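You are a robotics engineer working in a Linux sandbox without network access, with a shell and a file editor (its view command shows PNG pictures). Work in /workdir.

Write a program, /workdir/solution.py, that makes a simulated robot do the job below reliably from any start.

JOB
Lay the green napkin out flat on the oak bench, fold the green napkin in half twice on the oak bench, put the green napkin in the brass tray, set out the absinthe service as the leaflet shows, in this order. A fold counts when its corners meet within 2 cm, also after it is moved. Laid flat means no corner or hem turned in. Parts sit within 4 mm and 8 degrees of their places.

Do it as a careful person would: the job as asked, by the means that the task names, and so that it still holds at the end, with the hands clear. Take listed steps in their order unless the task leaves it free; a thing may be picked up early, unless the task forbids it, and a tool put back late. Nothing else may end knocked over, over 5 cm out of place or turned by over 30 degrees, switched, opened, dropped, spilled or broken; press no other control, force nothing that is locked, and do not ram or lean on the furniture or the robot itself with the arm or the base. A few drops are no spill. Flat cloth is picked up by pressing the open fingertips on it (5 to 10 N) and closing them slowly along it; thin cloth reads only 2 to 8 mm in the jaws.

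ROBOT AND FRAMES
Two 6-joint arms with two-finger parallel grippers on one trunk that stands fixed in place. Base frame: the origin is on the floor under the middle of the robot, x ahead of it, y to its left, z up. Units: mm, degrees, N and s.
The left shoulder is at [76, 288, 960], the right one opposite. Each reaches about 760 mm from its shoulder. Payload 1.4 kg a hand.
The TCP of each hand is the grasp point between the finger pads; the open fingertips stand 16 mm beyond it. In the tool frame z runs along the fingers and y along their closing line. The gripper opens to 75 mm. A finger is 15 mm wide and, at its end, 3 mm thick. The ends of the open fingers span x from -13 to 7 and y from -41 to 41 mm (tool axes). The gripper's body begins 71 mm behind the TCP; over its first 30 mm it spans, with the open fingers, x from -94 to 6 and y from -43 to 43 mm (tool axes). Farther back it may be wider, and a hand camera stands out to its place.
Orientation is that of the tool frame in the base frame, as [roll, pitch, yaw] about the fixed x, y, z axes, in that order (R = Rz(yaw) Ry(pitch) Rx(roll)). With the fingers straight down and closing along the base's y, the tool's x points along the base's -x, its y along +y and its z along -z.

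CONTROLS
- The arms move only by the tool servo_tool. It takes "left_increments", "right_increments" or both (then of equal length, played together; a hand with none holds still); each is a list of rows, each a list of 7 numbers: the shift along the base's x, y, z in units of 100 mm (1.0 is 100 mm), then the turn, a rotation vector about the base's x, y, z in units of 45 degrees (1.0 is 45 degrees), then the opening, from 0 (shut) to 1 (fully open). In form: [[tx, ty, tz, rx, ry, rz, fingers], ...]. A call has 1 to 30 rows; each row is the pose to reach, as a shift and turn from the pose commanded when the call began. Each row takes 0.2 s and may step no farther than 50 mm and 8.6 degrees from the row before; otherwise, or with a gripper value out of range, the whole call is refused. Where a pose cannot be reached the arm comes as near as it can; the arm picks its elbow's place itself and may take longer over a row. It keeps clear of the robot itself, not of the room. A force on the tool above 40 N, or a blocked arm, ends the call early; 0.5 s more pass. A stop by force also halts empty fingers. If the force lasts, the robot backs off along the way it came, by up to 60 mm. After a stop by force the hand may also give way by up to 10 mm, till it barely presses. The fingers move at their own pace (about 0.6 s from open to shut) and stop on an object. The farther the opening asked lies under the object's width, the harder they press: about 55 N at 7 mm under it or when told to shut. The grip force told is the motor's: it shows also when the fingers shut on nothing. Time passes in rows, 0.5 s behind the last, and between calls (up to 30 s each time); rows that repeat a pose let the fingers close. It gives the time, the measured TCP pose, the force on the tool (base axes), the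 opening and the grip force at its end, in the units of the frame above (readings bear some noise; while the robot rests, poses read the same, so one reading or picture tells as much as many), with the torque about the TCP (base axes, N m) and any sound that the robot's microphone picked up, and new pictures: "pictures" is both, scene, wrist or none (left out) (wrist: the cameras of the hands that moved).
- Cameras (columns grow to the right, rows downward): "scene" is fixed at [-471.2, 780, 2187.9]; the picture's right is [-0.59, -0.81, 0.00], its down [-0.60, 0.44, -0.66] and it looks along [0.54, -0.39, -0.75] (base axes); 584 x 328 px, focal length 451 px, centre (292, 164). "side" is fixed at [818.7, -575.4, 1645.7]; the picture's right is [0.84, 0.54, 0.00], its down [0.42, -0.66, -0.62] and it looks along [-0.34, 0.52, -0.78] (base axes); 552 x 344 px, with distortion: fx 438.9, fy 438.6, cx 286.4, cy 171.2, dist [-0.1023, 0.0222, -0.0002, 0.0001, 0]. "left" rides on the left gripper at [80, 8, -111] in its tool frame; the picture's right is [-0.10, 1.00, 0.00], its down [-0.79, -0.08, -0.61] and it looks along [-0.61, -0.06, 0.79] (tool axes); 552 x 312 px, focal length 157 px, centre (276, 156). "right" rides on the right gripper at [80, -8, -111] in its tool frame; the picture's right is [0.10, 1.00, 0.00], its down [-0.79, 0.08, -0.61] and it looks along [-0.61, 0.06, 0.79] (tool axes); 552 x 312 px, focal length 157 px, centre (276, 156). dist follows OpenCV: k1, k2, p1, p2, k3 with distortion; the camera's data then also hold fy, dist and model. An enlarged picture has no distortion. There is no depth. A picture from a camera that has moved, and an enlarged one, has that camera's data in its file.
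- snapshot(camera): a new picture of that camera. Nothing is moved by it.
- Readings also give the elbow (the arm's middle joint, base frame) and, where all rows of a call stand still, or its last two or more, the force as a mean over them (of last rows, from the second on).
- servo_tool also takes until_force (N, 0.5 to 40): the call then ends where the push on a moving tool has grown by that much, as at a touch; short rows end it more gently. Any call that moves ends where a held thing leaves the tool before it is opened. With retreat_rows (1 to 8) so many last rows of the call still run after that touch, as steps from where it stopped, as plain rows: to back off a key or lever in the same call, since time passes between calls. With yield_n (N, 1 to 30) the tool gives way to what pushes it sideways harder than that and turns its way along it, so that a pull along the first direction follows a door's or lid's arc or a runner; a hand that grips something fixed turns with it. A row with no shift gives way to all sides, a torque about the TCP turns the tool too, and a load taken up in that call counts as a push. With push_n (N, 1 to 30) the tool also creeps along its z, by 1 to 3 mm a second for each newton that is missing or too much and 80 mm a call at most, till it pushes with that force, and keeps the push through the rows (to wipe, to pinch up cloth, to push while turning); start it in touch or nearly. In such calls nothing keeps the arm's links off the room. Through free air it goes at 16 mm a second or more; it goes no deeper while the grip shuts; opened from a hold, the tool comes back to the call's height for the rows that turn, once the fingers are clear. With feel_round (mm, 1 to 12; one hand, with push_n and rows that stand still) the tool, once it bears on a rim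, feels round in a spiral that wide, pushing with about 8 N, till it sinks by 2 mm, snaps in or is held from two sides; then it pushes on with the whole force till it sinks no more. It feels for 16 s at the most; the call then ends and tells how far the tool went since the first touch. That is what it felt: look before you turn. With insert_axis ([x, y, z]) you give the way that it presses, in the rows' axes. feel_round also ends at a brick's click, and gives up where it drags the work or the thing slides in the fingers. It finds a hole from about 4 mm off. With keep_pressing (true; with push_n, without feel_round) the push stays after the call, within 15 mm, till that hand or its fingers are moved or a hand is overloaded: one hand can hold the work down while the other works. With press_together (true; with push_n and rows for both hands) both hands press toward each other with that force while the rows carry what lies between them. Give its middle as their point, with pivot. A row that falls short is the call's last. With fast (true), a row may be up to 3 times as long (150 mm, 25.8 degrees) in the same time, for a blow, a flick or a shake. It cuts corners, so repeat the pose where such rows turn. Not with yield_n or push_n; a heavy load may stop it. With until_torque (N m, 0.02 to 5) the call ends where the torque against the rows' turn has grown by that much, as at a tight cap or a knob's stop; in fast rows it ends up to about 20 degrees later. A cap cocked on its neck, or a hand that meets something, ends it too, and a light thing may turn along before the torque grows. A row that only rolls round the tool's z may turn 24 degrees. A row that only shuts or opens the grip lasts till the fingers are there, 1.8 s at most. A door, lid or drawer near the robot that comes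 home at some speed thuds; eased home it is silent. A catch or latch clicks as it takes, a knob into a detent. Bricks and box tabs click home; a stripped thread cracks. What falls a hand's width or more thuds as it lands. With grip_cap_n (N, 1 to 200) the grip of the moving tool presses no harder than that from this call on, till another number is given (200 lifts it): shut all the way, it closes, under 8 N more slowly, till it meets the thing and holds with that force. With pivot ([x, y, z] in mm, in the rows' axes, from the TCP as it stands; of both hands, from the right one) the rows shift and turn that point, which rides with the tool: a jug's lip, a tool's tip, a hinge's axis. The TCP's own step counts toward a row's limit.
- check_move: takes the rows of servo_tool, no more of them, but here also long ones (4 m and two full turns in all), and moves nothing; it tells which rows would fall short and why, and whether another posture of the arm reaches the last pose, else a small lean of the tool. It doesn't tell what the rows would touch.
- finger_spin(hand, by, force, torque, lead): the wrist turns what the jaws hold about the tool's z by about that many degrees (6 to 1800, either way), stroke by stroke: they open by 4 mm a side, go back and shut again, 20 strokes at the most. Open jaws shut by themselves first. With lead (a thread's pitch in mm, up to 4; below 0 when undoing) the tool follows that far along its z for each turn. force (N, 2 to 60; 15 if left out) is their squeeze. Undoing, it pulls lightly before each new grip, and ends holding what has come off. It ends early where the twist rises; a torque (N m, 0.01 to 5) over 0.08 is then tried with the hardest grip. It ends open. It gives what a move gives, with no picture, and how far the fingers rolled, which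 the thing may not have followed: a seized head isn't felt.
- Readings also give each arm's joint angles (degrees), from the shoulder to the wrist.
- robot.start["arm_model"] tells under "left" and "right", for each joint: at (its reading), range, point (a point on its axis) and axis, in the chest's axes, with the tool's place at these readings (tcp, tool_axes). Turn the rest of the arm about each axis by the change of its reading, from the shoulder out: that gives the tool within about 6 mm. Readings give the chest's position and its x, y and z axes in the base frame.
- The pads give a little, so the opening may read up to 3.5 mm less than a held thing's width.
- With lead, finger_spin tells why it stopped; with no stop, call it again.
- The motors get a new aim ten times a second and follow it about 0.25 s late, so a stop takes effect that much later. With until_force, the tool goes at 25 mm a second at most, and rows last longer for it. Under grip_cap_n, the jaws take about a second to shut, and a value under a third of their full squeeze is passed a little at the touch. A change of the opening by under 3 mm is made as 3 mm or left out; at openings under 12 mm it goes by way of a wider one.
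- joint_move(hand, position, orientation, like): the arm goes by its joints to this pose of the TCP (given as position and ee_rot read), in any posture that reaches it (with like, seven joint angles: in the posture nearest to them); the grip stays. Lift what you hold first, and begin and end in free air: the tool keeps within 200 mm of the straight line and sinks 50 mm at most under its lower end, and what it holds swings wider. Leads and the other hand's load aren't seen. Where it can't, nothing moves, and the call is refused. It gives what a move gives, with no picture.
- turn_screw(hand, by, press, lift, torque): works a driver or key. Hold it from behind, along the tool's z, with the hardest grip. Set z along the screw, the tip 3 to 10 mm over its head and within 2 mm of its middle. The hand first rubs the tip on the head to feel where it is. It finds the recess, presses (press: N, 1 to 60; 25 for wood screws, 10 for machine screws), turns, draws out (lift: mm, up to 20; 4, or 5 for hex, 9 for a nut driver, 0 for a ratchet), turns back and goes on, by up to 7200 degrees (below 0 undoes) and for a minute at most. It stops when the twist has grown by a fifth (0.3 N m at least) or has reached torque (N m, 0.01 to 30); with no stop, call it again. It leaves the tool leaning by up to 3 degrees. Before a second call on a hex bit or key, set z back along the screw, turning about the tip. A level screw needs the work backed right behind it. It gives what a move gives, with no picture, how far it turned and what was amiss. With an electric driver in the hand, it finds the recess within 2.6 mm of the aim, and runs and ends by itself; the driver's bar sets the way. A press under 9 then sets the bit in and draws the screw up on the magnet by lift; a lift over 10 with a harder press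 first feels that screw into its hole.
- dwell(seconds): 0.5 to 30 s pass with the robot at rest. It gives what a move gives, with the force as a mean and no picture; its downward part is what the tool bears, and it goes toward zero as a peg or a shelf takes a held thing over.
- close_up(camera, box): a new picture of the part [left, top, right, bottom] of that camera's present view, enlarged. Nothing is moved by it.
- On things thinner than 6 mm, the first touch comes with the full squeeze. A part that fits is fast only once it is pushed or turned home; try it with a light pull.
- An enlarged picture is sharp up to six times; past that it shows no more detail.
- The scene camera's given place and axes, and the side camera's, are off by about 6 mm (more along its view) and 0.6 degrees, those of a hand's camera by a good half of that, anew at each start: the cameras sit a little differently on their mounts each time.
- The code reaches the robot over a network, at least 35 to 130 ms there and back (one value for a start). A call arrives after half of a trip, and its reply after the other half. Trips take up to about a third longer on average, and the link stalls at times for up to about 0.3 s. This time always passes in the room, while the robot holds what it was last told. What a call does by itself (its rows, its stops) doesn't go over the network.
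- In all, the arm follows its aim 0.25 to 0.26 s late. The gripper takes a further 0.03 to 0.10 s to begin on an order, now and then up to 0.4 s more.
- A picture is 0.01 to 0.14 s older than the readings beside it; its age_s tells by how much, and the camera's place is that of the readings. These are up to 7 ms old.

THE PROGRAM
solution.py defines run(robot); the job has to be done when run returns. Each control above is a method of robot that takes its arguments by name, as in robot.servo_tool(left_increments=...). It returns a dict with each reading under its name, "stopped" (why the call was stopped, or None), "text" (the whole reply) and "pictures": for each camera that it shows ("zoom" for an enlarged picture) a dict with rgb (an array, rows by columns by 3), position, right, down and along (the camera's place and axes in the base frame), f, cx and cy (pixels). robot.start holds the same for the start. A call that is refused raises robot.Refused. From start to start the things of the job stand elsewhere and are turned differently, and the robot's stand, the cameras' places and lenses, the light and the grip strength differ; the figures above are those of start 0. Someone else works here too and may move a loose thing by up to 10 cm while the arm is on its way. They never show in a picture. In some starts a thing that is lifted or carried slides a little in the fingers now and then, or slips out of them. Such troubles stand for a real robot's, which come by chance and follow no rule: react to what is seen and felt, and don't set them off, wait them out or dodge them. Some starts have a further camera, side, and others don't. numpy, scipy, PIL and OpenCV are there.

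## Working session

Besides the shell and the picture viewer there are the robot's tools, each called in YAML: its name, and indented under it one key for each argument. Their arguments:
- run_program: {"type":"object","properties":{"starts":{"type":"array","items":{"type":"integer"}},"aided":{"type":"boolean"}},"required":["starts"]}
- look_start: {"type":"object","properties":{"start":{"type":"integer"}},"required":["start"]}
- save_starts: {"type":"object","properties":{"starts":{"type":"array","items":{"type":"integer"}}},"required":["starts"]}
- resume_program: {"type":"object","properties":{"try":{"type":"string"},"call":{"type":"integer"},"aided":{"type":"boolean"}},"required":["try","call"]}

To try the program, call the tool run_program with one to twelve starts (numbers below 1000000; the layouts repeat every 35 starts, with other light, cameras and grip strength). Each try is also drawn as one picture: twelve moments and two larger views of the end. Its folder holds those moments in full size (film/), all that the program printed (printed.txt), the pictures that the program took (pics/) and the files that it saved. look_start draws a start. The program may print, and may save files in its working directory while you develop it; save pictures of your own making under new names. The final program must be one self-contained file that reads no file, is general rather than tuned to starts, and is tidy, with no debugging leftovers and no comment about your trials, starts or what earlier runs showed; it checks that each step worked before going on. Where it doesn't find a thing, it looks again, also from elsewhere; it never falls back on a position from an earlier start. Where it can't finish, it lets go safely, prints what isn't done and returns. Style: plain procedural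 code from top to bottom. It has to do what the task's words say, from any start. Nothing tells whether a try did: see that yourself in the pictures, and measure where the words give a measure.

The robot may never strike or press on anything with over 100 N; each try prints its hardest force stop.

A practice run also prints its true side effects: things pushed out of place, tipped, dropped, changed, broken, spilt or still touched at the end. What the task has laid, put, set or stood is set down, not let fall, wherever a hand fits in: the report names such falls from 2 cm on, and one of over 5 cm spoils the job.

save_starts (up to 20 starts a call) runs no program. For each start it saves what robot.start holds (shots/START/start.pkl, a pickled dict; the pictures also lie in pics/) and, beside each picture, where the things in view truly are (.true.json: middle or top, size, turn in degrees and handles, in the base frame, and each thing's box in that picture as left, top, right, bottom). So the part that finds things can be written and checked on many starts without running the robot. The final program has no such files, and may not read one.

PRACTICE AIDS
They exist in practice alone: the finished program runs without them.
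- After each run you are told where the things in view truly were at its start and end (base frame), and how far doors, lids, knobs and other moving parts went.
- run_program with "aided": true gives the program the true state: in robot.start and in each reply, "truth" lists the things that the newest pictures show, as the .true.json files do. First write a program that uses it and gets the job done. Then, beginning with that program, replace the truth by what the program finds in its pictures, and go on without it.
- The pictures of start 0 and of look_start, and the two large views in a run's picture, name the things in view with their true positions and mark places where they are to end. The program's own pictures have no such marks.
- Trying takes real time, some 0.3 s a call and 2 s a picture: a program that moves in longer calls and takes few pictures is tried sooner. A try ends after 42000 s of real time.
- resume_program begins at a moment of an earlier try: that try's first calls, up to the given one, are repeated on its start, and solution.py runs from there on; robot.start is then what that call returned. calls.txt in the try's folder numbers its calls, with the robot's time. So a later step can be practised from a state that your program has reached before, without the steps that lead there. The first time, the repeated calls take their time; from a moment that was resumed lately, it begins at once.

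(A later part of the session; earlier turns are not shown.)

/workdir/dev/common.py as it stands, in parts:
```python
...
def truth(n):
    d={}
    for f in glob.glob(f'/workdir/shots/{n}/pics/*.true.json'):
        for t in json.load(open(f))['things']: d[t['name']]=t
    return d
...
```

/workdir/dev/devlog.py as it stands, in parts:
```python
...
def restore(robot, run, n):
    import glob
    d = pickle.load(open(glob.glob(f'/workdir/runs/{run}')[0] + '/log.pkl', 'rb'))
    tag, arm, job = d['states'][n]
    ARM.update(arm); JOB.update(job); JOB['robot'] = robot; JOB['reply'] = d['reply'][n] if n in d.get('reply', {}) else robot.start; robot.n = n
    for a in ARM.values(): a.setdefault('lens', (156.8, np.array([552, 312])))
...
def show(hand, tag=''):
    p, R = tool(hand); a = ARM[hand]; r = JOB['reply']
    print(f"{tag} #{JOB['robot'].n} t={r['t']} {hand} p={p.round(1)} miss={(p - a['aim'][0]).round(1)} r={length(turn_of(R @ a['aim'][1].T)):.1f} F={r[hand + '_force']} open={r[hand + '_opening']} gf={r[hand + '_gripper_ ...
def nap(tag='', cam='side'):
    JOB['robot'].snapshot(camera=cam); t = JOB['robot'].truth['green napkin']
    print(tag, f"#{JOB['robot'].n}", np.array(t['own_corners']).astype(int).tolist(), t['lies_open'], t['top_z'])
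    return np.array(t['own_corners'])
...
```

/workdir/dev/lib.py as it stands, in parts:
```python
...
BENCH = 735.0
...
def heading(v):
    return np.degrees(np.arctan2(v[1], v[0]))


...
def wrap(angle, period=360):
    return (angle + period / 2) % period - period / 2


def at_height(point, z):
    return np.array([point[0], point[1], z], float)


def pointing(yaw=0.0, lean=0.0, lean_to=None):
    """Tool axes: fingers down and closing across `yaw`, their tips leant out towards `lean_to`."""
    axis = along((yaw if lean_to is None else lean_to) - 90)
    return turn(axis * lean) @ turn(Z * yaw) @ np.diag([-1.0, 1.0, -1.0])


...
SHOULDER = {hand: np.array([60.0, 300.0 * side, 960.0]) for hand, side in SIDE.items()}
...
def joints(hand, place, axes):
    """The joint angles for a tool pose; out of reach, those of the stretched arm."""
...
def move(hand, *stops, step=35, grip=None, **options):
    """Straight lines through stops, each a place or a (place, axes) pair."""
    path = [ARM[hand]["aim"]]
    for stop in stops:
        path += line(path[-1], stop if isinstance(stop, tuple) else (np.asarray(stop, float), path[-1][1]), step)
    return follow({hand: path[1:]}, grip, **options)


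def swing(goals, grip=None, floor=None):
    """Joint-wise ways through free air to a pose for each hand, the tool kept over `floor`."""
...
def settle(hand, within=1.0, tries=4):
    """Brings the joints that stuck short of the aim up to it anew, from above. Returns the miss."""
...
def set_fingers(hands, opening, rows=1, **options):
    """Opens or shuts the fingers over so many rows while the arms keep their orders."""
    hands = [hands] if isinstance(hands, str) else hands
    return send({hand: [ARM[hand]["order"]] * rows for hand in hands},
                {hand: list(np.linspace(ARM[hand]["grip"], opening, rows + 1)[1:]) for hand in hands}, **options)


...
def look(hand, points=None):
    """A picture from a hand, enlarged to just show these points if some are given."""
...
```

```bash
cd /workdir/dev && cat src/00_head.py src/10_arm.py
```

```text
"""Spreads and folds the napkin, puts it in the tray and sets out the absinthe service.

Lengths are in mm, angles in degrees, places in the base frame.
"""
import cv2
import numpy as np
from scipy import ndimage
from scipy.optimize import least_squares
from scipy.spatial.distance import cdist
from scipy.spatial.transform import Rotation

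X, Y, Z = np.eye(3)
BENCH = 735.0
ARM = {}
JOB = {}


class Unfinished(Exception):
    """A step that could not be brought to its end."""


# ---------------------------------------------------------------- geometry

def unit(v):
    v = np.asarray(v, float)
    return v / np.maximum(np.linalg.norm(v, axis=-1, keepdims=True), 1e-12)


def length(v):
    return np.linalg.norm(v, axis=-1)


def turn(vector):
    """The rotation matrix of a rotation vector in degrees."""
    return Rotation.from_rotvec(np.radians(vector)).as_matrix()


def turn_of(matrix):
    return np.degrees(Rotation.from_matrix(matrix).as_rotvec())


def heading(v):
    return np.degrees(np.arctan2(v[1], v[0]))


def along(angle):
    angle = np.radians(angle)
    return np.stack([np.cos(angle), np.sin(angle), np.zeros_like(angle)], -1)


def wrap(angle, period=360):
    return (angle + period / 2) % period - period / 2


def at_height(point, z):
    return np.array([point[0], point[1], z], float)


def pointing(yaw=0.0, lean=0.0, lean_to=None):
    """Tool axes: fingers down and closing across `yaw`, their tips leant out towards `lean_to`."""
    axis = along((yaw if lean_to is None else lean_to) - 90)
    return turn(axis * lean) @ turn(Z * yaw) @ np.diag([-1.0, 1.0, -1.0])


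# ---------------------------------------------------------------- arm model

SIDE = {"left": 1.0, "right": -1.0}
SHOULDER = {hand: np.array([60.0, 300.0 * side, 960.0]) for hand, side in SIDE.items()}
UPPER_ARM, FOREARM, FOREARM_BEND, WRIST = 264.0, 252.2, 13.76, 74.0
HAND = np.array([44.0, 0.0, 166.3])
RANGE = np.array([[-148, 173], [-88, 118], [22, 175], [-88, 88], [2, 178], [-118, 118]], float)
SAG = np.array([0, 0.02, 0.04, 0.17, 0.3, 0])
BACKLASH = np.array([0.14, 0.1, 0.0, 0.12, 0.04, 0.08])
DRAG = np.array([1.0, 0.3, 0.3, 0.06, 0.08, 0.1])
STIFFNESS = np.radians([80, 80, 80, 10, 10, 10])
FULL_OPENING = 75.0


def link_angles(q):
    return np.radians([q[..., 1], q[..., 1] + q[..., 2] - FOREARM_BEND, q[..., 1] + q[..., 2] + q[..., 3]])


def forward(hand, q):
    """Place and axes of the tool for one set of joint angles, or for many."""
    side, q = SIDE[hand], np.asarray(q, float)
    yaw = np.radians(-side * q[..., 0])
    upper, fore, wrist = link_angles(q)
    out = 20 + UPPER_ARM * np.sin(upper) + FOREARM * np.sin(fore) + WRIST * np.sin(wrist)
    up = UPPER_ARM * np.cos(upper) + FOREARM * np.cos(fore) + WRIST * np.cos(wrist)
    axes = Rotation.from_euler("ZYX", np.stack([yaw, wrist, np.radians(side * (90 - q[..., 4]))], -1)).as_matrix()
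    axes = axes @ turn(-side * q[..., 5:] * Z)
    return SHOULDER[hand] + np.stack([out * np.cos(yaw), out * np.sin(yaw), up], -1) + axes @ HAND, axes


def joints(hand, place, axes):
    """The joint angles for a tool pose; out of reach, those of the stretched arm."""
    side = SIDE[hand]
    wrist = place - axes @ HAND - SHOULDER[hand]
    yaw = heading(wrist)
    x, _, z = (turn(Z * -yaw) @ axes).T
    pitch = np.arctan2(z[0], z[2]) % (2 * np.pi)
    out, up = length(wrist[:2]) - 20 - WRIST * np.sin(pitch), wrist[2] - WRIST * np.cos(pitch)
    bend = np.arccos(np.clip((out ** 2 + up ** 2 - UPPER_ARM ** 2 - FOREARM ** 2) / (2 * UPPER_ARM * FOREARM), -1, 1))
    shoulder = np.degrees(np.arctan2(out, up) - np.arctan2(FOREARM * np.sin(bend), UPPER_ARM + FOREARM * np.cos(bend)))
    elbow = np.degrees(bend) + FOREARM_BEND
    normal = np.array([np.cos(pitch), 0, -np.sin(pitch)])
    return np.array([-side * yaw, shoulder, elbow, np.degrees(pitch) - shoulder - elbow,
                     90 + side * np.degrees(np.arcsin(np.clip(z[1], -1, 1))),
                     side * np.degrees(np.arctan2(x @ np.cross(normal, z), x @ normal))])


def leeway(hand, place, axes):
    """How many degrees the tightest joint has left at this pose; below 0 it is out of reach."""
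    q = joints(hand, place, axes) - ARM[hand]["offset"]
    return min((q - RANGE[:, 0]).min(), (RANGE[:, 1] - q).min())


def weight_on_joints(hand, q):
    """The torques (N m) that the arm's own weight puts on its joints."""
    upper, fore, wrist = np.sin(link_angles(q))
    tilt = np.radians(q[4] - 90)
    on_wrist = wrist * (1.05 + 0.62 * np.cos(tilt)) + 0.07 * np.cos(link_angles(q)[2]) * np.cos(np.radians(q[5]))
    on_elbow = on_wrist + 5.44 * fore
    return np.array([0, on_elbow + 8.93 * upper, on_elbow, on_wrist, -0.62 * np.sin(tilt) * -np.cos(link_angles(q)[2]), 0])


def push_on_joints(hand, q):
    """The torques (N m) that the motors need for the force that the tool is to exert."""
    return ARM[hand]["push"] @ slopes(hand, q)[:3] * np.degrees(0.001)


def slack(hand, q, way):
    """How far the links stand from their motors by sag and backlash, after moving that way."""
    weight = weight_on_joints(hand, q) - push_on_joints(hand, q)
    return SAG * weight + BACKLASH * np.tanh((weight - DRAG * way) / (0.6 * DRAG))


def friction(hand, q):
    """How far each motor's order has to lead it, to move it backward and to move it forward."""
    usual = np.array([0.42, 0.35 + 0.11 * abs(weight_on_joints(hand, q)[1]), 0.95, 0.8, 0.8, 0.75])
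    return ARM[hand]["friction"] * [-usual, usual]


# ---------------------------------------------------------------- moving

def read_pose(hand, reply):
    return np.array(reply[hand + "_position"]), Rotation.from_euler("xyz", reply[hand + "_ee_rot"], degrees=True).as_matrix()


def slopes(hand, q):
    """The tool's shift and turn for a degree of each joint."""
    (place, axes), (places, all_axes) = forward(hand, q), forward(hand, q + 0.01 * np.eye(6))
    return np.c_[places - place, turn_of(all_axes @ axes.T)].T / 0.01


def read_joints(hand, reply):
    """The motors' angles, from their own readings and the reading of the tool's pose together."""
    q = np.delete(reply[hand + "_joint angles"], 2)
    (place, axes), (read_place, read_axes) = forward(hand, q), read_pose(hand, reply)
    noise = np.array([0.12] * 3 + [0.04] * 3)
    table = slopes(hand, q) / noise[:, None]
    return q + np.linalg.solve(table.T @ table + np.eye(6) / 0.035 ** 2, table.T @ (np.r_[read_place - place, turn_of(read_axes @ axes.T)] / noise))


def take_readings(reply):
    JOB["reply"] = reply
    for hand, arm in ARM.items():
        q = read_joints(hand, reply)
        step = q - arm["motors"]
        arm["way"] = np.clip(arm["way"] + np.where(abs(step) > 0.06, step, 0) / 0.16, -1, 1)
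        arm["motors"], arm["opening"] = q, reply[hand + "_opening"]
    return reply


def wake(robot):
    """Sets up what is known of the arms before they have moved."""
    JOB.clear()
    JOB["robot"] = robot
    for hand in SIDE:
        model, camera = robot.start["arm_model"][hand], robot.start["pictures"][hand]
        axes = turn(turn_of(np.array(model["tool_axes"]).T))
        place = np.array(model["tcp"]) + robot.start["chest position"]
        q = read_joints(hand, robot.start)
        ARM[hand] = dict(motors=q, order=q, way=np.zeros(6), offset=np.zeros(6), aim=(place, axes), push=np.zeros(3), friction=np.ones((2, 6)),
                         grip=robot.start[hand + "_opening"], mount_error=np.zeros(6), lens=(camera["f"], np.array(camera["rgb"].shape[1::-1])),
                         mount=(axes.T @ (camera["position"] - place), axes.T @ camera_axes(camera)))
    take_readings(robot.start)


def true_joints(hand):
    arm = ARM[hand]
    return arm["motors"] + arm["offset"] + slack(hand, arm["motors"], arm["way"])


def tool(hand):
    """Where the tool truly is."""
    return forward(hand, true_joints(hand))


def send(orders, grips, rest=3, **options):
    """Plays joint orders with their openings, for one hand or both, and rests so many rows. Returns the last reply."""
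    robot, count = JOB["robot"], max(len(order) for order in orders.values()) + rest
    orders = {hand: np.array([ARM[hand]["order"], *order] + [order[-1]] * (count - len(order))) for hand, order in orders.items()}
    grips = {hand: np.array([ARM[hand]["grip"], *grip] + [grip[-1]] * (count - len(grip))) for hand, grip in grips.items()}
    parts = np.ones(count)
    limit = 2.9 if options.get("fast") else 0.96
    for hand, order in orders.items():
        places, axes = forward(hand, order)
        parts = np.max([parts, length(np.diff(places, axis=0)) / 50 / limit,
                        length(turn_of(axes[1:] @ axes[:-1].transpose(0, 2, 1))) / 8.6 / limit], axis=0)
    times = np.concatenate([k + np.arange(1, n + 1) / n for k, n in enumerate(np.ceil(parts).astype(int))])
    for first in range(0, len(times), 30):
        rows = {}
        for hand, arm in ((hand, ARM[hand]) for hand in orders):
            table = np.c_[orders[hand], grips[hand]]
            table = np.stack([np.interp(times[first:first + 30], np.arange(count + 1), column) for column in table.T], 1)
            (place, axes), (places, all_axes) = forward(hand, arm["order"]), forward(hand, table[:, :6])
            rows[hand + "_increments"] = np.c_[(places - place) / 100, turn_of(all_axes @ axes.T) / 45,
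                                               np.clip(table[:, 6] / FULL_OPENING, 0, 1)].tolist()
            arm["order"], arm["grip"] = table[-1, :6], table[-1, 6]
        reply = take_readings(robot.servo_tool(**rows, **options))
        if reply["stopped"] or "out of reach" in reply["text"]:
            for hand in orders:
                ARM[hand].update(order=ARM[hand]["motors"], aim=tool(hand), push=np.zeros(3))
            reply["stopped"] = reply["stopped"] or "out of reach"
            break
    return reply


def lead_of(hand):
    """By how much each motor's order lies ahead of it against the friction."""
    arm = ARM[hand]
    return arm["order"] - arm["motors"] - push_on_joints(hand, arm["motors"]) / STIFFNESS


def orders_for(hand, path, push=None):
    """The motor orders that take the links along a path of true joint angles, leading the friction.

    The force that the tool exerts changes evenly to `push` on the way.
    """
    arm = ARM[hand]
    last, lead, way = true_joints(hand), lead_of(hand), arm["way"]
    orders = []
    for q, arm["push"] in zip(path, np.linspace(arm["push"], arm["push"] if push is None else push, len(path) + 1)[1:]):
        moves = abs(q - last) > 0.07
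        way = np.where(moves, np.sign(q - last), way)
        lead = np.clip(np.where(moves, 9 * way, lead), *friction(hand, q))
        last = np.where(moves, q, last)
        order = q - arm["offset"] - slack(hand, q, way) + lead + push_on_joints(hand, q) / STIFFNESS
        orders.append(np.clip(order, RANGE[:, 0] - [0, 0, 4, 0, 0, 0], RANGE[:, 1] - 1))
    return orders


def line(start, end, step, count=None):
    """Poses along a straight line, the start left out."""
    spin = turn_of(end[1] @ start[1].T)
    count = count or max(1, int(np.ceil(max(length(end[0] - start[0]) / step, length(spin) / min(7.0, step / 3)))))
    return [(start[0] + (end[0] - start[0]) * k, turn(spin * k) @ start[1]) for k in np.arange(1, count + 1) / count]


def drive(paths, grip=None, push=None, free=True, **options):
    """Takes each hand through its true joint angles, one set a row, easing into the last.

    A move that ends in free air tells how much friction the joints have.
    """
    starts = {hand: true_joints(hand) for hand in paths}
    paths = {hand: np.array([starts[hand], *path]) for hand, path in paths.items()}
    paths = {hand: [*path[1:-1], *(path[-1] - np.outer([0.45, 0.15, 0], path[-1] - path[-2]))] for hand, path in paths.items()}
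    reply = send({hand: orders_for(hand, path, push) for hand, path in paths.items()},
                 {hand: [ARM[hand]["grip"] if grip is None else grip] * len(path) for hand, path in paths.items()}, **options)
    for hand, path in paths.items():
        travel = path[-1] - [starts[hand], *path][-5:][0]
        if free and not reply["stopped"]:
            share = np.where([travel < -0.7, travel > 0.7], np.clip(lead_of(hand) / friction(hand, path[-1]), 0.6, 1.5), 1)
            ARM[hand]["friction"] = np.clip(ARM[hand]["friction"] * share ** 0.4, 0.45, 1.9)
    return reply


def follow(paths, grip=None, **options):
    """Takes each hand through its list of true tool poses, one a row."""
    for hand, path in paths.items():
        ARM[hand]["aim"] = path[-1]
    return drive({hand: [joints(hand, *pose) for pose in path] for hand, path in paths.items()}, grip, **options)


def move(hand, *stops, step=35, grip=None, **options):
    """Straight lines through stops, each a place or a (place, axes) pair."""
    path = [ARM[hand]["aim"]]
    for stop in stops:
        path += line(path[-1], stop if isinstance(stop, tuple) else (np.asarray(stop, float), path[-1][1]), step)
    return follow({hand: path[1:]}, grip, **options)


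def swing(goals, grip=None, floor=None):
    """Joint-wise ways through free air to a pose for each hand, the tool kept over `floor`."""
    paths = {}
    for hand, goal in goals.items():
        start, end = joints(hand, *ARM[hand]["aim"]), joints(hand, *goal)
        places, axes = forward(hand, np.linspace(start, end, 9))
        count = int(max(length(np.diff(places, axis=0)).max() / 42,
                        length(turn_of(axes[1:] @ axes[:-1].transpose(0, 2, 1))).max() / 7.6) * 8) + 1
        places, axes = forward(hand, np.linspace(start, end, count + 1)[1:])
        places[:, 2] = np.maximum(places[:, 2], min(ARM[hand]["aim"][0][2], goal[0][2]) if floor is None else floor)
        paths[hand] = list(zip(places, axes))
    return follow(paths, grip)


def settle(hand, within=1.0, tries=4):
    """Brings the joints that stuck short of the aim up to it anew, from above. Returns the miss."""
    goal = joints(hand, *ARM[hand]["aim"])
    for _ in range(tries):
        q = true_joints(hand)
        effect = slopes(hand, q) * (goal - q) * np.array([1, 1, 1, 1.2, 1.2, 1.2])[:, None]
        if length(effect.sum(1)) < within:
            break
        stuck = length(effect.T) > min(0.45 * within, 0.9 * length(effect.T).max())
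        end = np.where(stuck, goal, q)
        back = end - stuck * np.where([0, 1, 1, 1, 0, 0], [0, 1, 1, -1, 0, 0], np.sign(goal - q))
        drive({hand: [back, back, back, (back + end) / 2, end]})
    return length(tool(hand)[0] - ARM[hand]["aim"][0])


def set_fingers(hands, opening, rows=1, **options):
    """Opens or shuts the fingers over so many rows while the arms keep their orders."""
    hands = [hands] if isinstance(hands, str) else hands
    return send({hand: [ARM[hand]["order"]] * rows for hand in hands},
                {hand: list(np.linspace(ARM[hand]["grip"], opening, rows + 1)[1:]) for hand in hands}, **options)
```

```bash
cd /workdir/dev && cat src/20_cam.py src/30_cloth.py
```

```text
# ---------------------------------------------------------------- cameras

def camera_axes(picture):
    return turn(turn_of(np.stack([picture["right"], picture["down"], picture["along"]], 1)))


def camera_pose(hand, q, mount_error):
    place, axes = forward(hand, q)
    shift, spin = ARM[hand]["mount"]
    return place + (axes @ (shift + mount_error[..., :3])[..., None])[..., 0], axes @ turn(mount_error[..., 3:]) @ spin


def view_of(hand, picture):
    """A picture of a hand's camera, taken at rest, with its true pose."""
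    arm = ARM[hand]
    return update_view(dict(hand=hand, q=true_joints(hand) - arm["offset"], play=np.zeros(6), rgb=picture["rgb"], f=picture["f"],
                            opening=arm["opening"], centre=np.array([picture["cx"], picture["cy"]]) - 0.5))


def look(hand, points=None):
    """A picture from a hand, enlarged to just show these points if some are given."""
    robot = JOB["robot"]
    if points is None:
        return view_of(hand, robot.snapshot(camera=hand)["pictures"][hand])
    f, size = ARM[hand]["lens"]
    place, axes = camera_pose(hand, true_joints(hand), ARM[hand]["mount_error"])
    pixels = project(dict(place=place, axes=axes, f=f, centre=size / 2), points)
    half = np.clip(np.ptp(pixels, axis=0) / 2, size / 12, size / 2)
    middle = np.clip((pixels.min(0) + pixels.max(0)) / 2, half, size - half)
    return view_of(hand, robot.close_up(camera=hand, box=[*(middle - half).tolist(), *(middle + half).tolist()])["pictures"]["zoom"])


def project(view, points):
    local = (np.asarray(points, float) - view["place"]) @ view["axes"]
    return view["centre"] + view["f"] * local[..., :2] / np.maximum(local[..., 2:], 1.0)


def rays(view, pixels):
    flat = (np.asarray(pixels, float) - view["centre"]) / view["f"]
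    return unit(np.concatenate([flat, np.ones_like(flat[..., :1])], -1)) @ view["axes"].T


def on_level(view, pixels, z):
    """Where the rays of these pixels meet the level z."""
    ray = rays(view, pixels)
    return view["place"] + ray * (z - view["place"][2]) / np.minimum(ray[..., 2:], -1e-3)


def sample(image, pixels, outside=0):
    """The image's values at pixel places, of any shape."""
    flat = np.clip(pixels, -10, 4000).reshape(-1, 2).astype(np.float32)
    padded = np.concatenate([flat, np.zeros((-len(flat) % 512, 2), np.float32)]).reshape(-1, 512, 2)
    values = cv2.remap(image, padded, None, cv2.INTER_LINEAR, borderValue=(outside,) * 4)
    return values.reshape(-1, *image.shape[2:])[:len(flat)].reshape(*pixels.shape[:-1], *image.shape[2:])


def own_hand(view):
    """The mask of the pixels that the camera's own gripper covers."""
    place, axes = view["tool"]
    mask = np.zeros(view["rgb"].shape[:2], np.uint8)
    half = view["opening"] / 2
    solids = [[(x, y, z) for x in (-96, 8) for y in (-50, 50) for z in (-60, -112)],
              [(x, y, z) for x in (-80, -8) for y in (-36, 36) for z in (-100, -160)]]
    for side in (-1, 1):
        solids.append([(x, side * (half + y), z) for xs, ys, z in (((-16, 10), (-3, 6), 19), ((-90, 8), (-3, 30), -55), ((-90, 8), (-3, 30), -72))
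                       for x in xs for y in ys])
    for solid in solids:
        pixels = np.clip(project(view, place + np.array(solid, float) @ axes.T), -3000, 3000)
        cv2.fillConvexPoly(mask, cv2.convexHull(pixels.round().astype(np.int32)), 1)
    return mask > 0


# ---------------------------------------------------------------- calibration

CALIBRATION_POSES = [(12, 24, 78, 78, 60, 31), (10, 2, 105, 62, 58, 25), (-7, -7, 97, 81, 58, -30), (10, 24, 87, 45, 60, -95),
                     (-9, -7, 83, 80, 60, -110), (28, -34, 108, 63, 89, -99), (42, -13, 132, 52, 118, -98), (30, 24, 82, 76, 115, -60),
                     (38, 3, 101, 60, 120, 29), (28, 40, 62, 70, 115, 45), (-15, 35, 70, 80, 60, 108), (9, -9, 125, 40, 70, 72)]


def level_grid(low, high, cell, z):
    """Points of a level, indexed [x, y]."""
    x, y = np.meshgrid(np.arange(low[0], high[0], cell), np.arange(low[1], high[1], cell), indexing="ij")
    return np.stack([x, y, np.full_like(x, z)], -1)


def seen(view, points):
    """Which of these points lie in the picture, and not behind the hand."""
    if "clear" not in view:
        view["clear"] = (~own_hand(view)).astype(np.uint8) * 255
    return (sample(view["clear"], project(view, points)) > 250) & ((points - view["place"]) @ view["axes"][:, 2] > 10)


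def blur(image, sigma, weight=None):
    if weight is None:
        return cv2.GaussianBlur(image.astype(np.float32), (0, 0), sigma)
    total = np.maximum(blur(weight, sigma), 1e-4)
    if image.ndim == 3:
        weight, total = weight[..., None], total[..., None]
    return blur(image * weight, sigma) / total


def grain(view, grid):
    """The bench as seen from straight above with only its fine pattern left, and where that holds."""
    colour = sample(view["rgb"].astype(np.float32), project(view, grid))
    valid = seen(view, grid) & (length(grid - view["place"]) < 2.6 * (view["place"][2] - BENCH))
    light = np.log(colour.sum(2) + 30)
    fine = blur(light, 0.9, valid) - blur(light, 6, valid)
    return fine / np.sqrt(blur(fine ** 2, 8, valid) + 0.006 ** 2) * valid, ndimage.binary_erosion(valid, iterations=5)


def match_features(views, grid):
    """Points that two views share, found from far off: the views' numbers and the points in each."""
    sift, found, pairs = cv2.SIFT_create(nfeatures=1500, contrastThreshold=0.03, edgeThreshold=20), [], []
    for view in views:
        fine, valid = grain(view, grid)
        image = np.clip(128 + 45 * fine, 0, 255).astype(np.uint8)
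        points = list({point.pt: point for point in sift.detect(image, valid.astype(np.uint8)) if point.size > 3}.values())
        for point in points:
            point.angle = 0
        points, marks = sift.compute(image, points)
        found.append((sample(grid.astype(np.float32), np.array([point.pt for point in points])), np.sqrt(marks / marks.sum(1, keepdims=True)))
                     if len(points) > 1 else None)
    for i, j in zip(*np.triu_indices(len(views), 1)):
        if found[i] is None or found[j] is None:
            continue
        likeness = found[i][1] @ found[j][1].T * (cdist(found[i][0], found[j][0]) < 110)
        best = likeness.argmax(1)
        second, top = np.partition(likeness, -2, axis=1)[:, -2:].T
        good = (1 - top < 0.7 * (1 - second)) & (top > 0.85) & (likeness.argmax(0)[best] == np.arange(len(best)))
        one, other = found[i][0][good], found[j][0][best[good]]
        if len(one) >= 10:
            _, agree = cv2.estimateAffine2D(one[:, :2].copy(), other[:, :2].copy(), ransacReprojThreshold=5)
            if agree is not None and agree.sum() >= 8:
                pairs += [(i, j, *a, *b) for a, b in zip(one[agree[:, 0] > 0], other[agree[:, 0] > 0])]
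    return np.array(pairs).reshape(-1, 8)


def pose_equations(views, points, sightings, noise, relief):
    """The normal equations for small shifts and turns of the views, and how the points follow their solution.

    A sighting is a point's number, a view's number, the place at which it was seen and a 2 x 2 weight.
    Most points lie within `relief` of the bench.
    """
    point, shot, seen_at, weights = sightings
    place = np.array([view["place"] for view in views])[shot]

    def misses(change):
        ray, start = (seen_at - place) @ turn(change[3:]).T, place + change[:3]
        return np.einsum("nij,nj->ni", weights, (start + ray / ray[:, 2:] * (points[point, 2:] - start[:, 2:]) - points[point])[:, :2])

    miss, share = misses(np.zeros(6)), min(0.6, 60 / len(point) ** 0.5)
    trust = share * noise / (noise ** 2 + (miss ** 2).sum(1))[:, None, None]
    by_view = np.stack([(misses(change) - miss) / 0.01 for change in 0.01 * np.eye(6)] + [miss], 2) * trust
    slant = (seen_at - place)[:, :2] / (seen_at - place)[:, 2:]
    by_point = weights @ np.concatenate([np.tile(-np.eye(2), (len(point), 1, 1)), slant[:, :, None]], 2) * trust
    own, mixed = np.tile(1e-6 * np.eye(3), (len(points), 1, 1)), by_point.transpose(0, 2, 1) @ by_view
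    np.add.at(own, point, by_point.transpose(0, 2, 1) @ by_point)
    shared, normal = np.zeros((len(points), 3, 6 * len(views) + 1)), np.zeros((6 * len(views) + 1,) * 2)
    for k in range(len(views)):
        columns, mine = np.r_[6 * k:6 * k + 6, -1], shot == k
        normal[np.ix_(columns, columns)] += np.einsum("nij,nik->jk", by_view[mine], by_view[mine])
        shared[np.ix_(point[mine], range(3), columns)] += mixed[mine]
    height = points[:, 2] - BENCH
    pull = (share * relief / (relief ** 2 + height ** 2)) ** 2
    own[:, 2, 2] += pull
    shared[:, 2, -1] += pull * height
    following = np.linalg.inv(own) @ shared
    return (normal - shared.reshape(-1, len(normal)).T @ following.reshape(-1, len(normal)))[:-1], following, length(miss)


def fit_arms(views, points, sight, noise, relief):
    """One step of fitting joint offsets, camera mounts and the points to the sightings. Returns their misses."""
    normal, following, misses = pose_equations(views, points, sight, noise, relief)
    effect = np.zeros((6 * len(views), 24 + 6 * len(views)))
    for k, view in enumerate(views):
        arm, first = ARM[view["hand"]], 12 * list(SIDE).index(view["hand"])
        places, axes = camera_pose(view["hand"], view["q"] + view["play"] + arm["offset"] + 0.01 * np.eye(12, 6),
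                                   arm["mount_error"] + 0.01 * np.eye(12, 6, -6))
        slope = np.c_[places - view["place"], turn_of(axes @ view["axes"].T)].T / 0.01
        effect[6 * k:6 * k + 6, np.r_[first:first + 12, 24 + 6 * k:30 + 6 * k]] = np.c_[slope, slope[:, :6]]
    x = np.concatenate([np.r_[ARM[hand]["offset"], ARM[hand]["mount_error"]] for hand in SIDE] + [view["play"] for view in views])
    spread = np.r_[np.tile([1.0] * 3 + [2.0] * 3 + [3.0] * 3 + [0.25] * 3, 2), [0.05] * 6 * len(views)]
    step = -np.linalg.solve(effect.T @ normal[:, :-1] @ effect + np.diag(spread ** -2), effect.T @ normal[:, -1] + x / spread ** 2)
    points -= np.clip(following @ np.r_[effect @ step, 1], -4 * noise, 4 * noise)
    parts = (x + step).reshape(-1, 6)
    for k, hand in enumerate(SIDE):
        ARM[hand]["offset"], ARM[hand]["mount_error"] = parts[2 * k:2 * k + 2]
    for view, view["play"] in zip(views, parts[4:]):
        update_view(view)
    return misses


def match_patches(views, points, cell, size=17):
    """Sightings of the level patches round these points: where each view shows the pattern that they have in common."""
    square = level_grid([-cell * (size - 1) / 2] * 2, [cell * size / 2] * 2, cell, 0)
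    patches, valid = np.zeros((len(views), len(points), size, size), np.float32), np.zeros((len(views), len(points)), bool)
    for k, view in enumerate(views):
        near = length(points - view["place"]) < 2.3 * (view["place"][2] - BENCH)
        valid[k] = near & seen(view, points[:, None, None] + 1.3 * square[::size // 2, ::size // 2]).all((1, 2))
        light, coarse = np.log(view["rgb"].sum(2) + 30.0), cell * view["f"] / (view["place"][2] - BENCH)
        fine = blur(light, 0.5 * coarse) - blur(light, 3.5 * coarse, view["clear"] / 255)
        if valid[k].any():
            patches[k, valid[k]] = sample(fine, project(view, points[valid[k], None, None] + square))
    patches -= patches.mean((2, 3), keepdims=True)
    patches /= patches.std((2, 3), keepdims=True) + 0.002
    common = patches.sum(0) / np.maximum(valid.sum(0), 1)[:, None, None]
    shot, point = np.nonzero(valid & (valid.sum(0) > 3))
    own, others = patches[shot, point], common[point] + (common[point] - patches[shot, point]) / (valid.sum(0)[point, None, None] - 1)
    own_slope, slope = (np.stack(np.gradient(part, cell, axis=(1, 2)), 1).reshape(len(point), 2, -1) for part in (own, others))
    strength, axes = np.linalg.eigh((lambda m: m + m.transpose(0, 2, 1))(own_slope @ slope.transpose(0, 2, 1)) / 2 / size ** 2)
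    strength, change = np.maximum(strength, 1e-6), (common[point] - own).reshape(len(point), -1)
    shift = np.einsum("nij,nj->ni", axes, np.einsum("nji,njk,nk->ni", axes, slope, change) / size ** 2 / (strength + 0.002 / cell ** 2))
    left_over = (change - np.einsum("ni,nik->nk", shift, slope)).var(1)
    good = (left_over < 0.45) & (length(shift) < 2.5 * cell)
    weights = np.sqrt(strength / (strength + (0.1 * left_over[:, None] + 0.01) / cell ** 2))[:, :, None] * axes.transpose(0, 2, 1)
    return point[good], shot[good], (points[point] + np.c_[shift, 0 * point])[good], weights[good]


def fit_calibration(views):
    """Returns the share of the sightings of the bench that agree within a millimetre."""
    grid = level_grid((130, -520), (950, 760), 2.0, BENCH)
    for noises in ([30, 20, 12, 8, 5, 3, 3], [5, 3, 2]):
        pairs = match_features(views, grid)
        pairs = pairs[::1 + len(pairs) // 3000]
        if len(pairs) < 40:
            return 0
        points, shots = (pairs[:, 2:5] + pairs[:, 5:]) / 2, pairs[:, :2].T.ravel().astype(int)
        pixels = np.array([project(views[k], point) for k, point in zip(shots, np.r_[pairs[:, 2:5], pairs[:, 5:]])])
        for noise in noises:
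            seen_at = np.zeros((len(shots), 3))
            for k, view in enumerate(views):
                seen_at[shots == k] = on_level(view, pixels[shots == k], BENCH)
            fit_arms(views, points, (np.tile(np.arange(len(pairs)), 2), shots, seen_at, np.tile(np.eye(2), (len(shots), 1, 1))), noise, 20)
    points = grid[::15, ::15].reshape(-1, 3).copy()
    for cell in (4, 4, 3, 3, 2, 2, 2, 1.5, 1.5, 1.5):
        misses = fit_arms(views, points, match_patches(views, points, cell), cell / 3, cell / 2)
    return (misses < 1).mean()


def update_view(view):
    """Gives a view the pose that the present calibration tells."""
    arm = ARM[view["hand"]]
    q = view["q"] + view["play"] + arm["offset"]
    view["tool"], (view["place"], view["axes"]) = forward(view["hand"], q), camera_pose(view["hand"], q, arm["mount_error"])
    return view


def calibrate():
    """Looks round with both hands and finds how their true poses differ from the readings."""
    views = []
    for right, left in zip(CALIBRATION_POSES, np.roll(CALIBRATION_POSES, -6, axis=0)):
        swing({"right": forward("right", right), "left": forward("left", left)}, grip=FULL_OPENING)
        views += [look(hand) for hand in SIDE]
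    fit = fit_calibration(views)
    for hand in SIDE:
        ARM[hand]["aim"] = tool(hand)
    return views, fit




# ---------------------------------------------------------------- cloth

def reaching(hand, place, yaw, elbow=55):
    """Downward tool axes closing across `yaw` or its opposite, leant out just enough to keep the elbow bent."""
    out = heading(place - SHOULDER[hand])
    for lean in range(0, 61, 3):
        axes = pointing(out + wrap(yaw - out, 180), lean, out)
        if joints(hand, place, axes)[2] > elbow + max(0, 20 - lean) / 2:
            break
    return axes


def touching(place, axes, opening):
    """The tool's place at which its fingertips, their middle over `place`, meet the bench."""
    tips = np.array([[x, y, 16] for x in (-9, 5) for y in (-opening / 2, opening / 2)]) @ axes.T
    return at_height(place - tips.mean(0), BENCH - tips[:, 2].min())


def pinch(hand, place, axes, width=30, force=7):
    down = touching(place, axes, width)
    swing({hand: (down + 90 * Z, axes)}, grip=width)
    move(hand, down + 15 * Z)
    settle(hand, 2)
    move(hand, down + Z, step=5, free=False)
    move(hand, down, push=-force * Z, free=False)
    show(hand, 'pressed')
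    set_fingers(hand, 0, rows=10)
    show(hand, 'shut')
    move(hand, down + 2 * Z, push=0 * Z, free=False)
```

```bash
cd /workdir/dev && cat devlog.py mk.sh common.py sheet.py ortho.py t4.py
```

```text
import pickle, time
class Logged:
    """dev only: records every call"""
    def __init__(self, robot):
        self._r = robot; self.start = robot.start; self.Refused = robot.Refused; self.log = [('start', {}, {k: v for k, v in robot.start.items() if k != 'pictures'}, {c: {a: b for a, b in p.items() if a != 'rgb'} for c, p in robot.start['pictures'].items()})]
        self.truth = {t['name']: t for t in robot.start.get('truth', [])}
        self.n = 0
    def __getattr__(self, name):
        def call(**kw):
            r = getattr(self._r, name)(**kw)
            self.n += 1
            self.truth.update({t['name']: t for t in r.get('truth', [])})
            if r.get('stopped') or 'out of reach' in r.get('text', ''):
                print('!! call', self.n, r.get('stopped'), [x for x in r['text'].split('\n') if 'out of reach' in x])
            self.log.append((name, kw, {k: v for k, v in r.items() if k != 'pictures'}, {c: {a: b for a, b in p.items() if a != 'rgb'} for c, p in r.get('pictures', {}).items()}))
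            self.log[-1][2]['orders'] = {h: (a['order'], a['push'], a['aim']) for h, a in ARM.items()}
            return r
        return call
VIEWS = []
_view_of = view_of
def view_of(hand, picture):
    v = _view_of(hand, picture); v['n'] = JOB['robot'].n; v['way'] = ARM[hand]['way']
    VIEWS.append({**{k: x for k, x in v.items() if k != 'rgb'}, 'raw': {a: b for a, b in picture.items() if a != 'rgb'}})
    return v
STATES = {}; T0 = time.time()
def mark(tag):
    import copy
    STATES[JOB['robot'].n] = (tag, copy.deepcopy(ARM), copy.deepcopy({k: v for k, v in JOB.items() if k not in ('robot', 'reply')}))
    print(f"== mark {tag} call {JOB['robot'].n} t={JOB['reply'].get('t')} real {time.time() - T0:.0f}")
def restore(robot, run, n):
    import glob
    d = pickle.load(open(glob.glob(f'/workdir/runs/{run}')[0] + '/log.pkl', 'rb'))
    tag, arm, job = d['states'][n]
    ARM.update(arm); JOB.update(job); JOB['robot'] = robot; JOB['reply'] = d['reply'][n] if n in d.get('reply', {}) else robot.start; robot.n = n
    for a in ARM.values(): a.setdefault('lens', (156.8, np.array([552, 312])))
def dump():
    pickle.dump(dict(log=JOB['robot'].log, views=VIEWS, arm=ARM, states=STATES), open('log.pkl', 'wb'))
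def show(hand, tag=''):
    p, R = tool(hand); a = ARM[hand]; r = JOB['reply']
    print(f"{tag} #{JOB['robot'].n} t={r['t']} {hand} p={p.round(1)} miss={(p - a['aim'][0]).round(1)} r={length(turn_of(R @ a['aim'][1].T)):.1f} F={r[hand + '_force']} open={r[hand + '_opening']} gf={r[hand + '_gripper_force']}")
def nap(tag='', cam='side'):
    JOB['robot'].snapshot(camera=cam); t = JOB['robot'].truth['green napkin']
    print(tag, f"#{JOB['robot'].n}", np.array(t['own_corners']).astype(int).tolist(), t['lies_open'], t['top_z'])
    return np.array(t['own_corners'])
np.set_printoptions(precision=2, suppress=True, linewidth=160)
def run(robot):
    robot = Logged(robot); JOB['robot'] = robot
    try:
        main(robot)
    finally:
        dump()
def out(h, p, lean, yaw=None):
    o = heading(np.array(p) - SHOULDER[h]); return (np.array(p, float), pointing(o if yaw is None else yaw, lean, o))
def top(h='left', box=((230, -120), (680, 260))):
    swing({h: (np.array([330, 130 * SIDE[h], 990.]), pointing(-15 * SIDE[h], -8))})
    return look(h)
#!/bin/bash
# dev build: src/*.py + devlog.py + main(robot) from stdin -> solution.py ; also lib.py for offline use
cd /workdir/dev; cat src/*.py > lib.py; cat lib.py devlog.py - > /workdir/solution.py; python3 -m py_compile /workdir/solution.py
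import pickle,json,glob,os,numpy as np,cv2
def start(n): return pickle.load(open(f'/workdir/shots/{n}/start.pkl','rb'))
def truth(n):
    d={}
    for f in glob.glob(f'/workdir/shots/{n}/pics/*.true.json'):
        for t in json.load(open(f))['things']: d[t['name']]=t
    return d
def save(name,rgb,scale=1):
    if scale!=1: rgb=cv2.resize(rgb,None,fx=scale,fy=scale,interpolation=cv2.INTER_CUBIC)
    cv2.imwrite('/workdir/view/'+name+'.png',rgb[...,::-1] if rgb.ndim==3 else rgb)
def tile(ims,cols):
    h=max(i.shape[0] for i in ims);w=max(i.shape[1] for i in ims)
    rows=(len(ims)+cols-1)//cols
    o=np.zeros((rows*h,cols*w,3),np.uint8)
    for k,i in enumerate(ims):
        o[k//cols*h:k//cols*h+i.shape[0],k%cols*w:k%cols*w+i.shape[1]]=i
    return o
def load_run(run):
    """log entries with pictures attached: list of (kind, reading, {cam: dict with rgb}, cmd)"""
    d=glob.glob(f'/workdir/runs/{run}*')[0]
    log=pickle.load(open(d+'/log.pkl','rb'))
    js=[(f,json.load(open(f))) for f in sorted(glob.glob(d+'/pics/*.json'))]
    used=set()
    for k,r,cs,cmd in log:
        for name,c in cs.items():
            for f,j in js:
                if f not in used and f.endswith(f'_{name}.json') and np.allclose(j['position'],c['position'],atol=.051) and abs(j['cx']-c['cx'])<.06:
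                    used.add(f);c['rgb']=cv2.imread(f[:-5]+'.png')[...,::-1].copy();c['file']=os.path.basename(f)[:-5];break
    return log
def load(run):
    """new style log: returns dict(log, views (with rgb), arm, states, dir)"""
    d=glob.glob(f'/workdir/runs/{run}')[0]
    L=pickle.load(open(d+'/log.pkl','rb'));L['dir']=d
    js=[(f,json.load(open(f))) for f in sorted(glob.glob(d+'/pics/*.json')) if not os.path.basename(f).startswith('000')]
    used=set()
    for v in L['views']:
        c=v['raw']
        for f,j in js:
            if f not in used and np.allclose(j['position'],c['position'],atol=.051) and abs(j['cx']-c['cx'])<.06 and abs(j['f']-c['f'])<.06:
                used.add(f);v['rgb']=cv2.imread(f[:-5]+'.png')[...,::-1].copy();v['file']=os.path.basename(f)[:-5];break
    return L
def plot(series,w=260,h=260,equal=False,title=''):
    """series: list of (x,y) arrays -> rgb image with unit-ish grid"""
    im=np.full((h,w,3),255,np.uint8);xs=np.concatenate([s[0] for s in series]);ys=np.concatenate([s[1] for s in series])
    x0,x1,y0,y1=xs.min(),xs.max()+1e-9,ys.min(),ys.max()+1e-9
    f=lambda x,y:(int(25+(x-x0)/(x1-x0)*(w-32)),int(h-14-(y-y0)/(y1-y0)*(h-28)))
    for lo,hi,vert in((x0,x1,1),(y0,y1,0)):
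        st=10**np.floor(np.log10((hi-lo)/3));st*=[m for m in(1,2,5,10) if (hi-lo)/st/m<=9][0]
        for g in np.arange(np.ceil(lo/st),hi/st+1e-6)*st:
            a,b=(f(g,y0),f(g,y1)) if vert else (f(x0,g),f(x1,g));cv2.line(im,a,b,(215,215,215))
            cv2.putText(im,f'{g:g}',(a[0]-6,h-2) if vert else (0,a[1]+3),0,.33,(0,0,0))
    for (x,y),c in zip(series,[(200,0,0),(0,0,200),(0,140,0),(200,120,0),(150,0,150),(0,150,150)]*9):
        p=np.array([f(a,b) for a,b in zip(x,y)],np.int32);cv2.polylines(im,[p],False,c,1,cv2.LINE_AA)
        for q in p: cv2.circle(im,tuple(q),2,c,-1)
    cv2.putText(im,title,(30,11),0,.4,(0,0,0));return im
import sys
from common import *
# sheet.py run [cols] [scale] [first:last or list]
run=sys.argv[1];cols=int(sys.argv[2]) if len(sys.argv)>2 else 3;sc=float(sys.argv[3]) if len(sys.argv)>3 else 1
d=glob.glob(f'/workdir/runs/{run}*')[0]
fs=[f for f in sorted(glob.glob(d+'/pics/*.png')) if not os.path.basename(f).startswith('000')]
if len(sys.argv)>4:
    a=sys.argv[4]
    if ':' in a:
        lo,hi=a.split(':');fs=fs[int(lo or 0):int(hi) if hi else None]
    elif a[0].isdigit(): fs=[f for f in fs if int(os.path.basename(f).split('_')[0]) in map(int,a.split(','))]
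    else: fs=[f for f in fs if a in os.path.basename(f)]
ims=[]
for f in fs:
    im=cv2.imread(f)[...,::-1].copy()
    if sc!=1: im=cv2.resize(im,None,fx=sc,fy=sc,interpolation=cv2.INTER_AREA if sc<1 else cv2.INTER_CUBIC)
    cv2.putText(im,os.path.basename(f)[:-4],(3,14),0,.5,(255,255,0),1);ims.append(im)
save('z',tile(ims,cols));print(len(ims))
import sys
from t4 import *
# ortho.py run idx,idx,...  -> top-down pictures of logged views (robot at the bottom)
L=load(sys.argv[1]+'*');ARM.update(L['arm']);ims=[]
box=[float(x) for x in sys.argv[3].split(',')] if len(sys.argv)>3 else [170,-180,720,320,1.2]
g=level_grid(box[:2],box[2:4],box[4],BENCH)
idx=[int(i) for i in sys.argv[2].split(',')] if sys.argv[2]!='all' else range(len(L['views']))
for i in idx:
    v=L['views'][i];im=(sample(v['rgb'],project(v,g))*(seen(v,g)[...,None]*.6+.4)).astype(np.uint8)[::-1,::-1].copy()
    cv2.putText(im,f"{i} {v['file']}",(3,14),0,.45,(255,255,0),1)
    for x in range(200,800,100): cv2.putText(im,str(x),(0,int((box[2]-x)/box[4])),0,.35,(255,255,255),1)
    for y in range(-400,600,100): cv2.putText(im,str(y),(int((box[3]-y)/box[4]),im.shape[0]-3),0,.35,(255,255,255),1)
    ims.append(im)
save('z',tile(ims,min(len(ims),4)));print(len(L['views']))
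import sys,time
from common import *
import lib
from lib import *
np.set_printoptions(precision=2,suppress=True,linewidth=170)
def reset(L,sel):
    ARM.clear();ARM.update({h:dict(a) for h,a in L['arm'].items()})
    for a in ARM.values(): a['offset']=np.zeros(6);a['mount_error']=np.zeros(6)
    vs=[dict(L['views'][i],play=np.zeros(6)) for i in sel]
    for v in vs: update_view(v)
    return vs
def dbg(n,m,P):
    if not VERB: return
    s=f'{n} n={len(m)} med={np.median(m):.2f} '+' '.join(str(np.r_[a["offset"],a["mount_error"][:3]]) for a in ARM.values())
    print(s)
    if P is not None and n==2: dbg.h=np.histogram(P[:,2][P[:,2]!=735],np.arange(726.5,752,1))[0]
lib.DEBUG=dbg
if __name__=='__main__':
  VERB=len(sys.argv)==2
  for n in sys.argv[1:]:
    L=load('011_start'+n);t=time.time()
    vs=reset(L,range(24));r=fit_calibration(vs)
    print(n,round(r,2),round(time.time()-t),*[np.r_[a["offset"],a["mount_error"]] for a in ARM.values()],sep='\n')
    if VERB: print(dbg.h)
```

View /workdir/start0/pics/000_side.png

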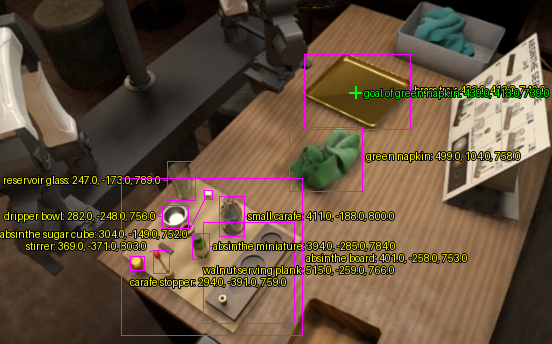

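```bash
cd /workdir && tail -30 solution.py && tail -5 runs/019_start0/calls.txt && cat start0/pics/000_side.true.json 2>/dev/null | head -c 600; python3 -c "
import sys; sys.path.insert(0,'dev')
from common import *
t=truth(0)
for k,v in t.items(): print(k, {a:b for a,b in v.items() if a not in ('name','box')})
"
```

```text
    pickle.dump(dict(log=JOB['robot'].log, views=VIEWS, arm=ARM, states=STATES), open('log.pkl', 'wb'))
def show(hand, tag=''):
    p, R = tool(hand); a = ARM[hand]; r = JOB['reply']
    print(f"{tag} #{JOB['robot'].n} t={r['t']} {hand} p={p.round(1)} miss={(p - a['aim'][0]).round(1)} r={length(turn_of(R @ a['aim'][1].T)):.1f} F={r[hand + '_force']} open={r[hand + '_opening']} gf={r[hand + '_gripper_force']}")
def nap(tag='', cam='side'):
    JOB['robot'].snapshot(camera=cam); t = JOB['robot'].truth['green napkin']
    print(tag, f"#{JOB['robot'].n}", np.array(t['own_corners']).astype(int).tolist(), t['lies_open'], t['top_z'])
    return np.array(t['own_corners'])
np.set_printoptions(precision=2, suppress=True, linewidth=160)
def run(robot):
    robot = Logged(robot); JOB['robot'] = robot
    try:
        main(robot)
    finally:
        dump()
def out(h, p, lean, yaw=None):
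    o = heading(np.array(p) - SHOULDER[h]); return (np.array(p, float), pointing(o if yaw is None else yaw, lean, o))
def top(h='left', box=((230, -120), (680, 260))):
    swing({h: (np.array([330, 130 * SIDE[h], 990.]), pointing(-15 * SIDE[h], -8))})
    return look(h)
def main(robot):
    restore(robot,'017_start0',49)
    h='right'
    swing({h:out(h,[270,40,1070],40)})
    move(h,out(h,[270,40,1010],35),out(h,[400,50,860],25),out(h,[540,60,775],35),step=22)
    nap()
    set_fingers(h,50,rows=2)
    move(h,out(h,[520,30,900],35));swing({h:out(h,[300,-330,950],0)})
    top();nap()
    mark('kite')
54 120.8 s servo_tool
55 125.0 s servo_tool
56 128.0 s servo_tool
57 128.0 s snapshot
58 128.1 s snapshot
green napkin {'centre': [499.0, 104.0, 758.0], 'corners': [[466.0, 238.0, 746.0], [427.0, 36.0, 747.0], [541.0, 16.0, 765.0], [537.0, 234.0, 747.0]], 'top_z': 806.0, 'own_corners': [[436.0, 115.0, 736.0], [488.0, -4.0, 736.0], [492.0, 109.0, 806.0], [510.0, 226.0, 736.0]], 'lies_open': 0.18}
oak bench {'top': [587.0, 220.0, 735.0], 'size': [1290.0, 800.0], 'yaw': -90.0}
linen tray {'top': [439.0, 413.0, 739.0], 'size': [236.0, 236.0], 'yaw': -93.0}
walnut serving plank {'centre': [515.0, -259.0, 766.0], 'size': [230.0, 80.0, 45.0], 'yaw': -91.0, 'tilt': 0, 'foot_top_z': [744.0, 789.0]}
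reservoir glass {'centre': [247.0, -173.0, 789.0], 'size': [57.0, 57.0, 90.0], 'yaw': 176.0, 'tilt': 0, 'foot_top_z': [744.0, 834.0]}
small carafe {'centre': [411.0, -188.0, 800.0], 'size': [52.0, 52.0, 112.0], 'yaw': -63.0, 'tilt': 0, 'foot_top_z': [744.0, 856.0]}
absinthe miniature {'centre': [394.0, -285.0, 784.0], 'size': [30.0, 30.0, 80.0], 'yaw': -148.0, 'tilt': 0, 'foot_top_z': [744.0, 824.0]}
dripper bowl {'centre': [282.0, -248.0, 756.0], 'size': [58.0, 55.0, 24.0], 'yaw': -173.0, 'tilt': 0, 'foot_top_z': [744.0, 768.0]}
absinthe sugar cube {'centre': [304.0, -149.0, 752.0], 'size': [16.0, 16.0, 16.0], 'yaw': -151.0, 'tilt': 0, 'foot_top_z': [744.0, 760.0]}
carafe stopper {'centre': [294.0, -391.0, 759.0], 'size': [28.0, 28.0, 31.0], 'yaw': 71.0, 'tilt': 0, 'foot_top_z': [744.0, 775.0]}
stirrer {'centre': [369.0, -371.0, 803.0], 'size': [13.0, 12.0, 119.0], 'yaw': -91.0, 'tilt': 2, 'foot_top_z': [744.0, 863.0]}
absinthe board {'centre': [401.0, -258.0, 753.0], 'size': [270.0, 330.0, 36.0], 'yaw': -91.0, 'tilt': 0, 'foot_top_z': [735.0, 771.0]}
brass tray {'centre': [439.0, 413.0, 746.0], 'size': [250.0, 250.0, 22.0], 'yaw': -93.0, 'tilt': 0, 'foot_top_z': [735.0, 757.0]}
```

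```bash
cd /workdir/dev && cat > src/30_cloth.py <<'E'


# ---------------------------------------------------------------- cloth

def reaching(hand, place, yaw, elbow=55):
    """Downward tool axes closing across `yaw` or its opposite, leant out just enough to keep the elbow bent."""
    out = heading(place - SHOULDER[hand])
    for lean in range(0, 61, 3):
        axes = pointing(out + wrap(yaw - out, 180), lean, out)
        if joints(hand, place, axes)[2] > elbow + max(0, 20 - lean) / 2:
            break
    return axes


def touching(place, axes, opening):
    """The tool's place at which its fingertips, their middle over `place`, meet the bench."""
    tips = np.array([[x, y, 16] for x in (-9, 5) for y in (-opening / 2, opening / 2)]) @ axes.T
    return at_height(place - tips.mean(0), BENCH - tips[:, 2].min())
E
./mk.sh <<'E'
def main(robot):
    restore(robot,'019_start0',58)
    h='left'; place=np.array([345,75,735.]); width=60
    axes=reaching(h,place,0)
    down = touching(place, axes, width)
    swing({h: (down + 90 * Z, axes)}, grip=width)
    move(h, down + 15 * Z); settle(h, 2); look(h)
    move(h, down + Z, step=5, free=False); show(h,'touch')
    move(h, down, push=-7 * Z, free=False); show(h,'pressed'); look(h); nap()
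    for o in (40,20,0):
        set_fingers(h,o,rows=5); show(h,'closing'); look(h)
    nap()
    move(h, down + 2 * Z, push=0 * Z, free=False)
    move(h, down + 60 * Z); show(h,'up'); look(h); nap()
E
```

```text
(no output)
```

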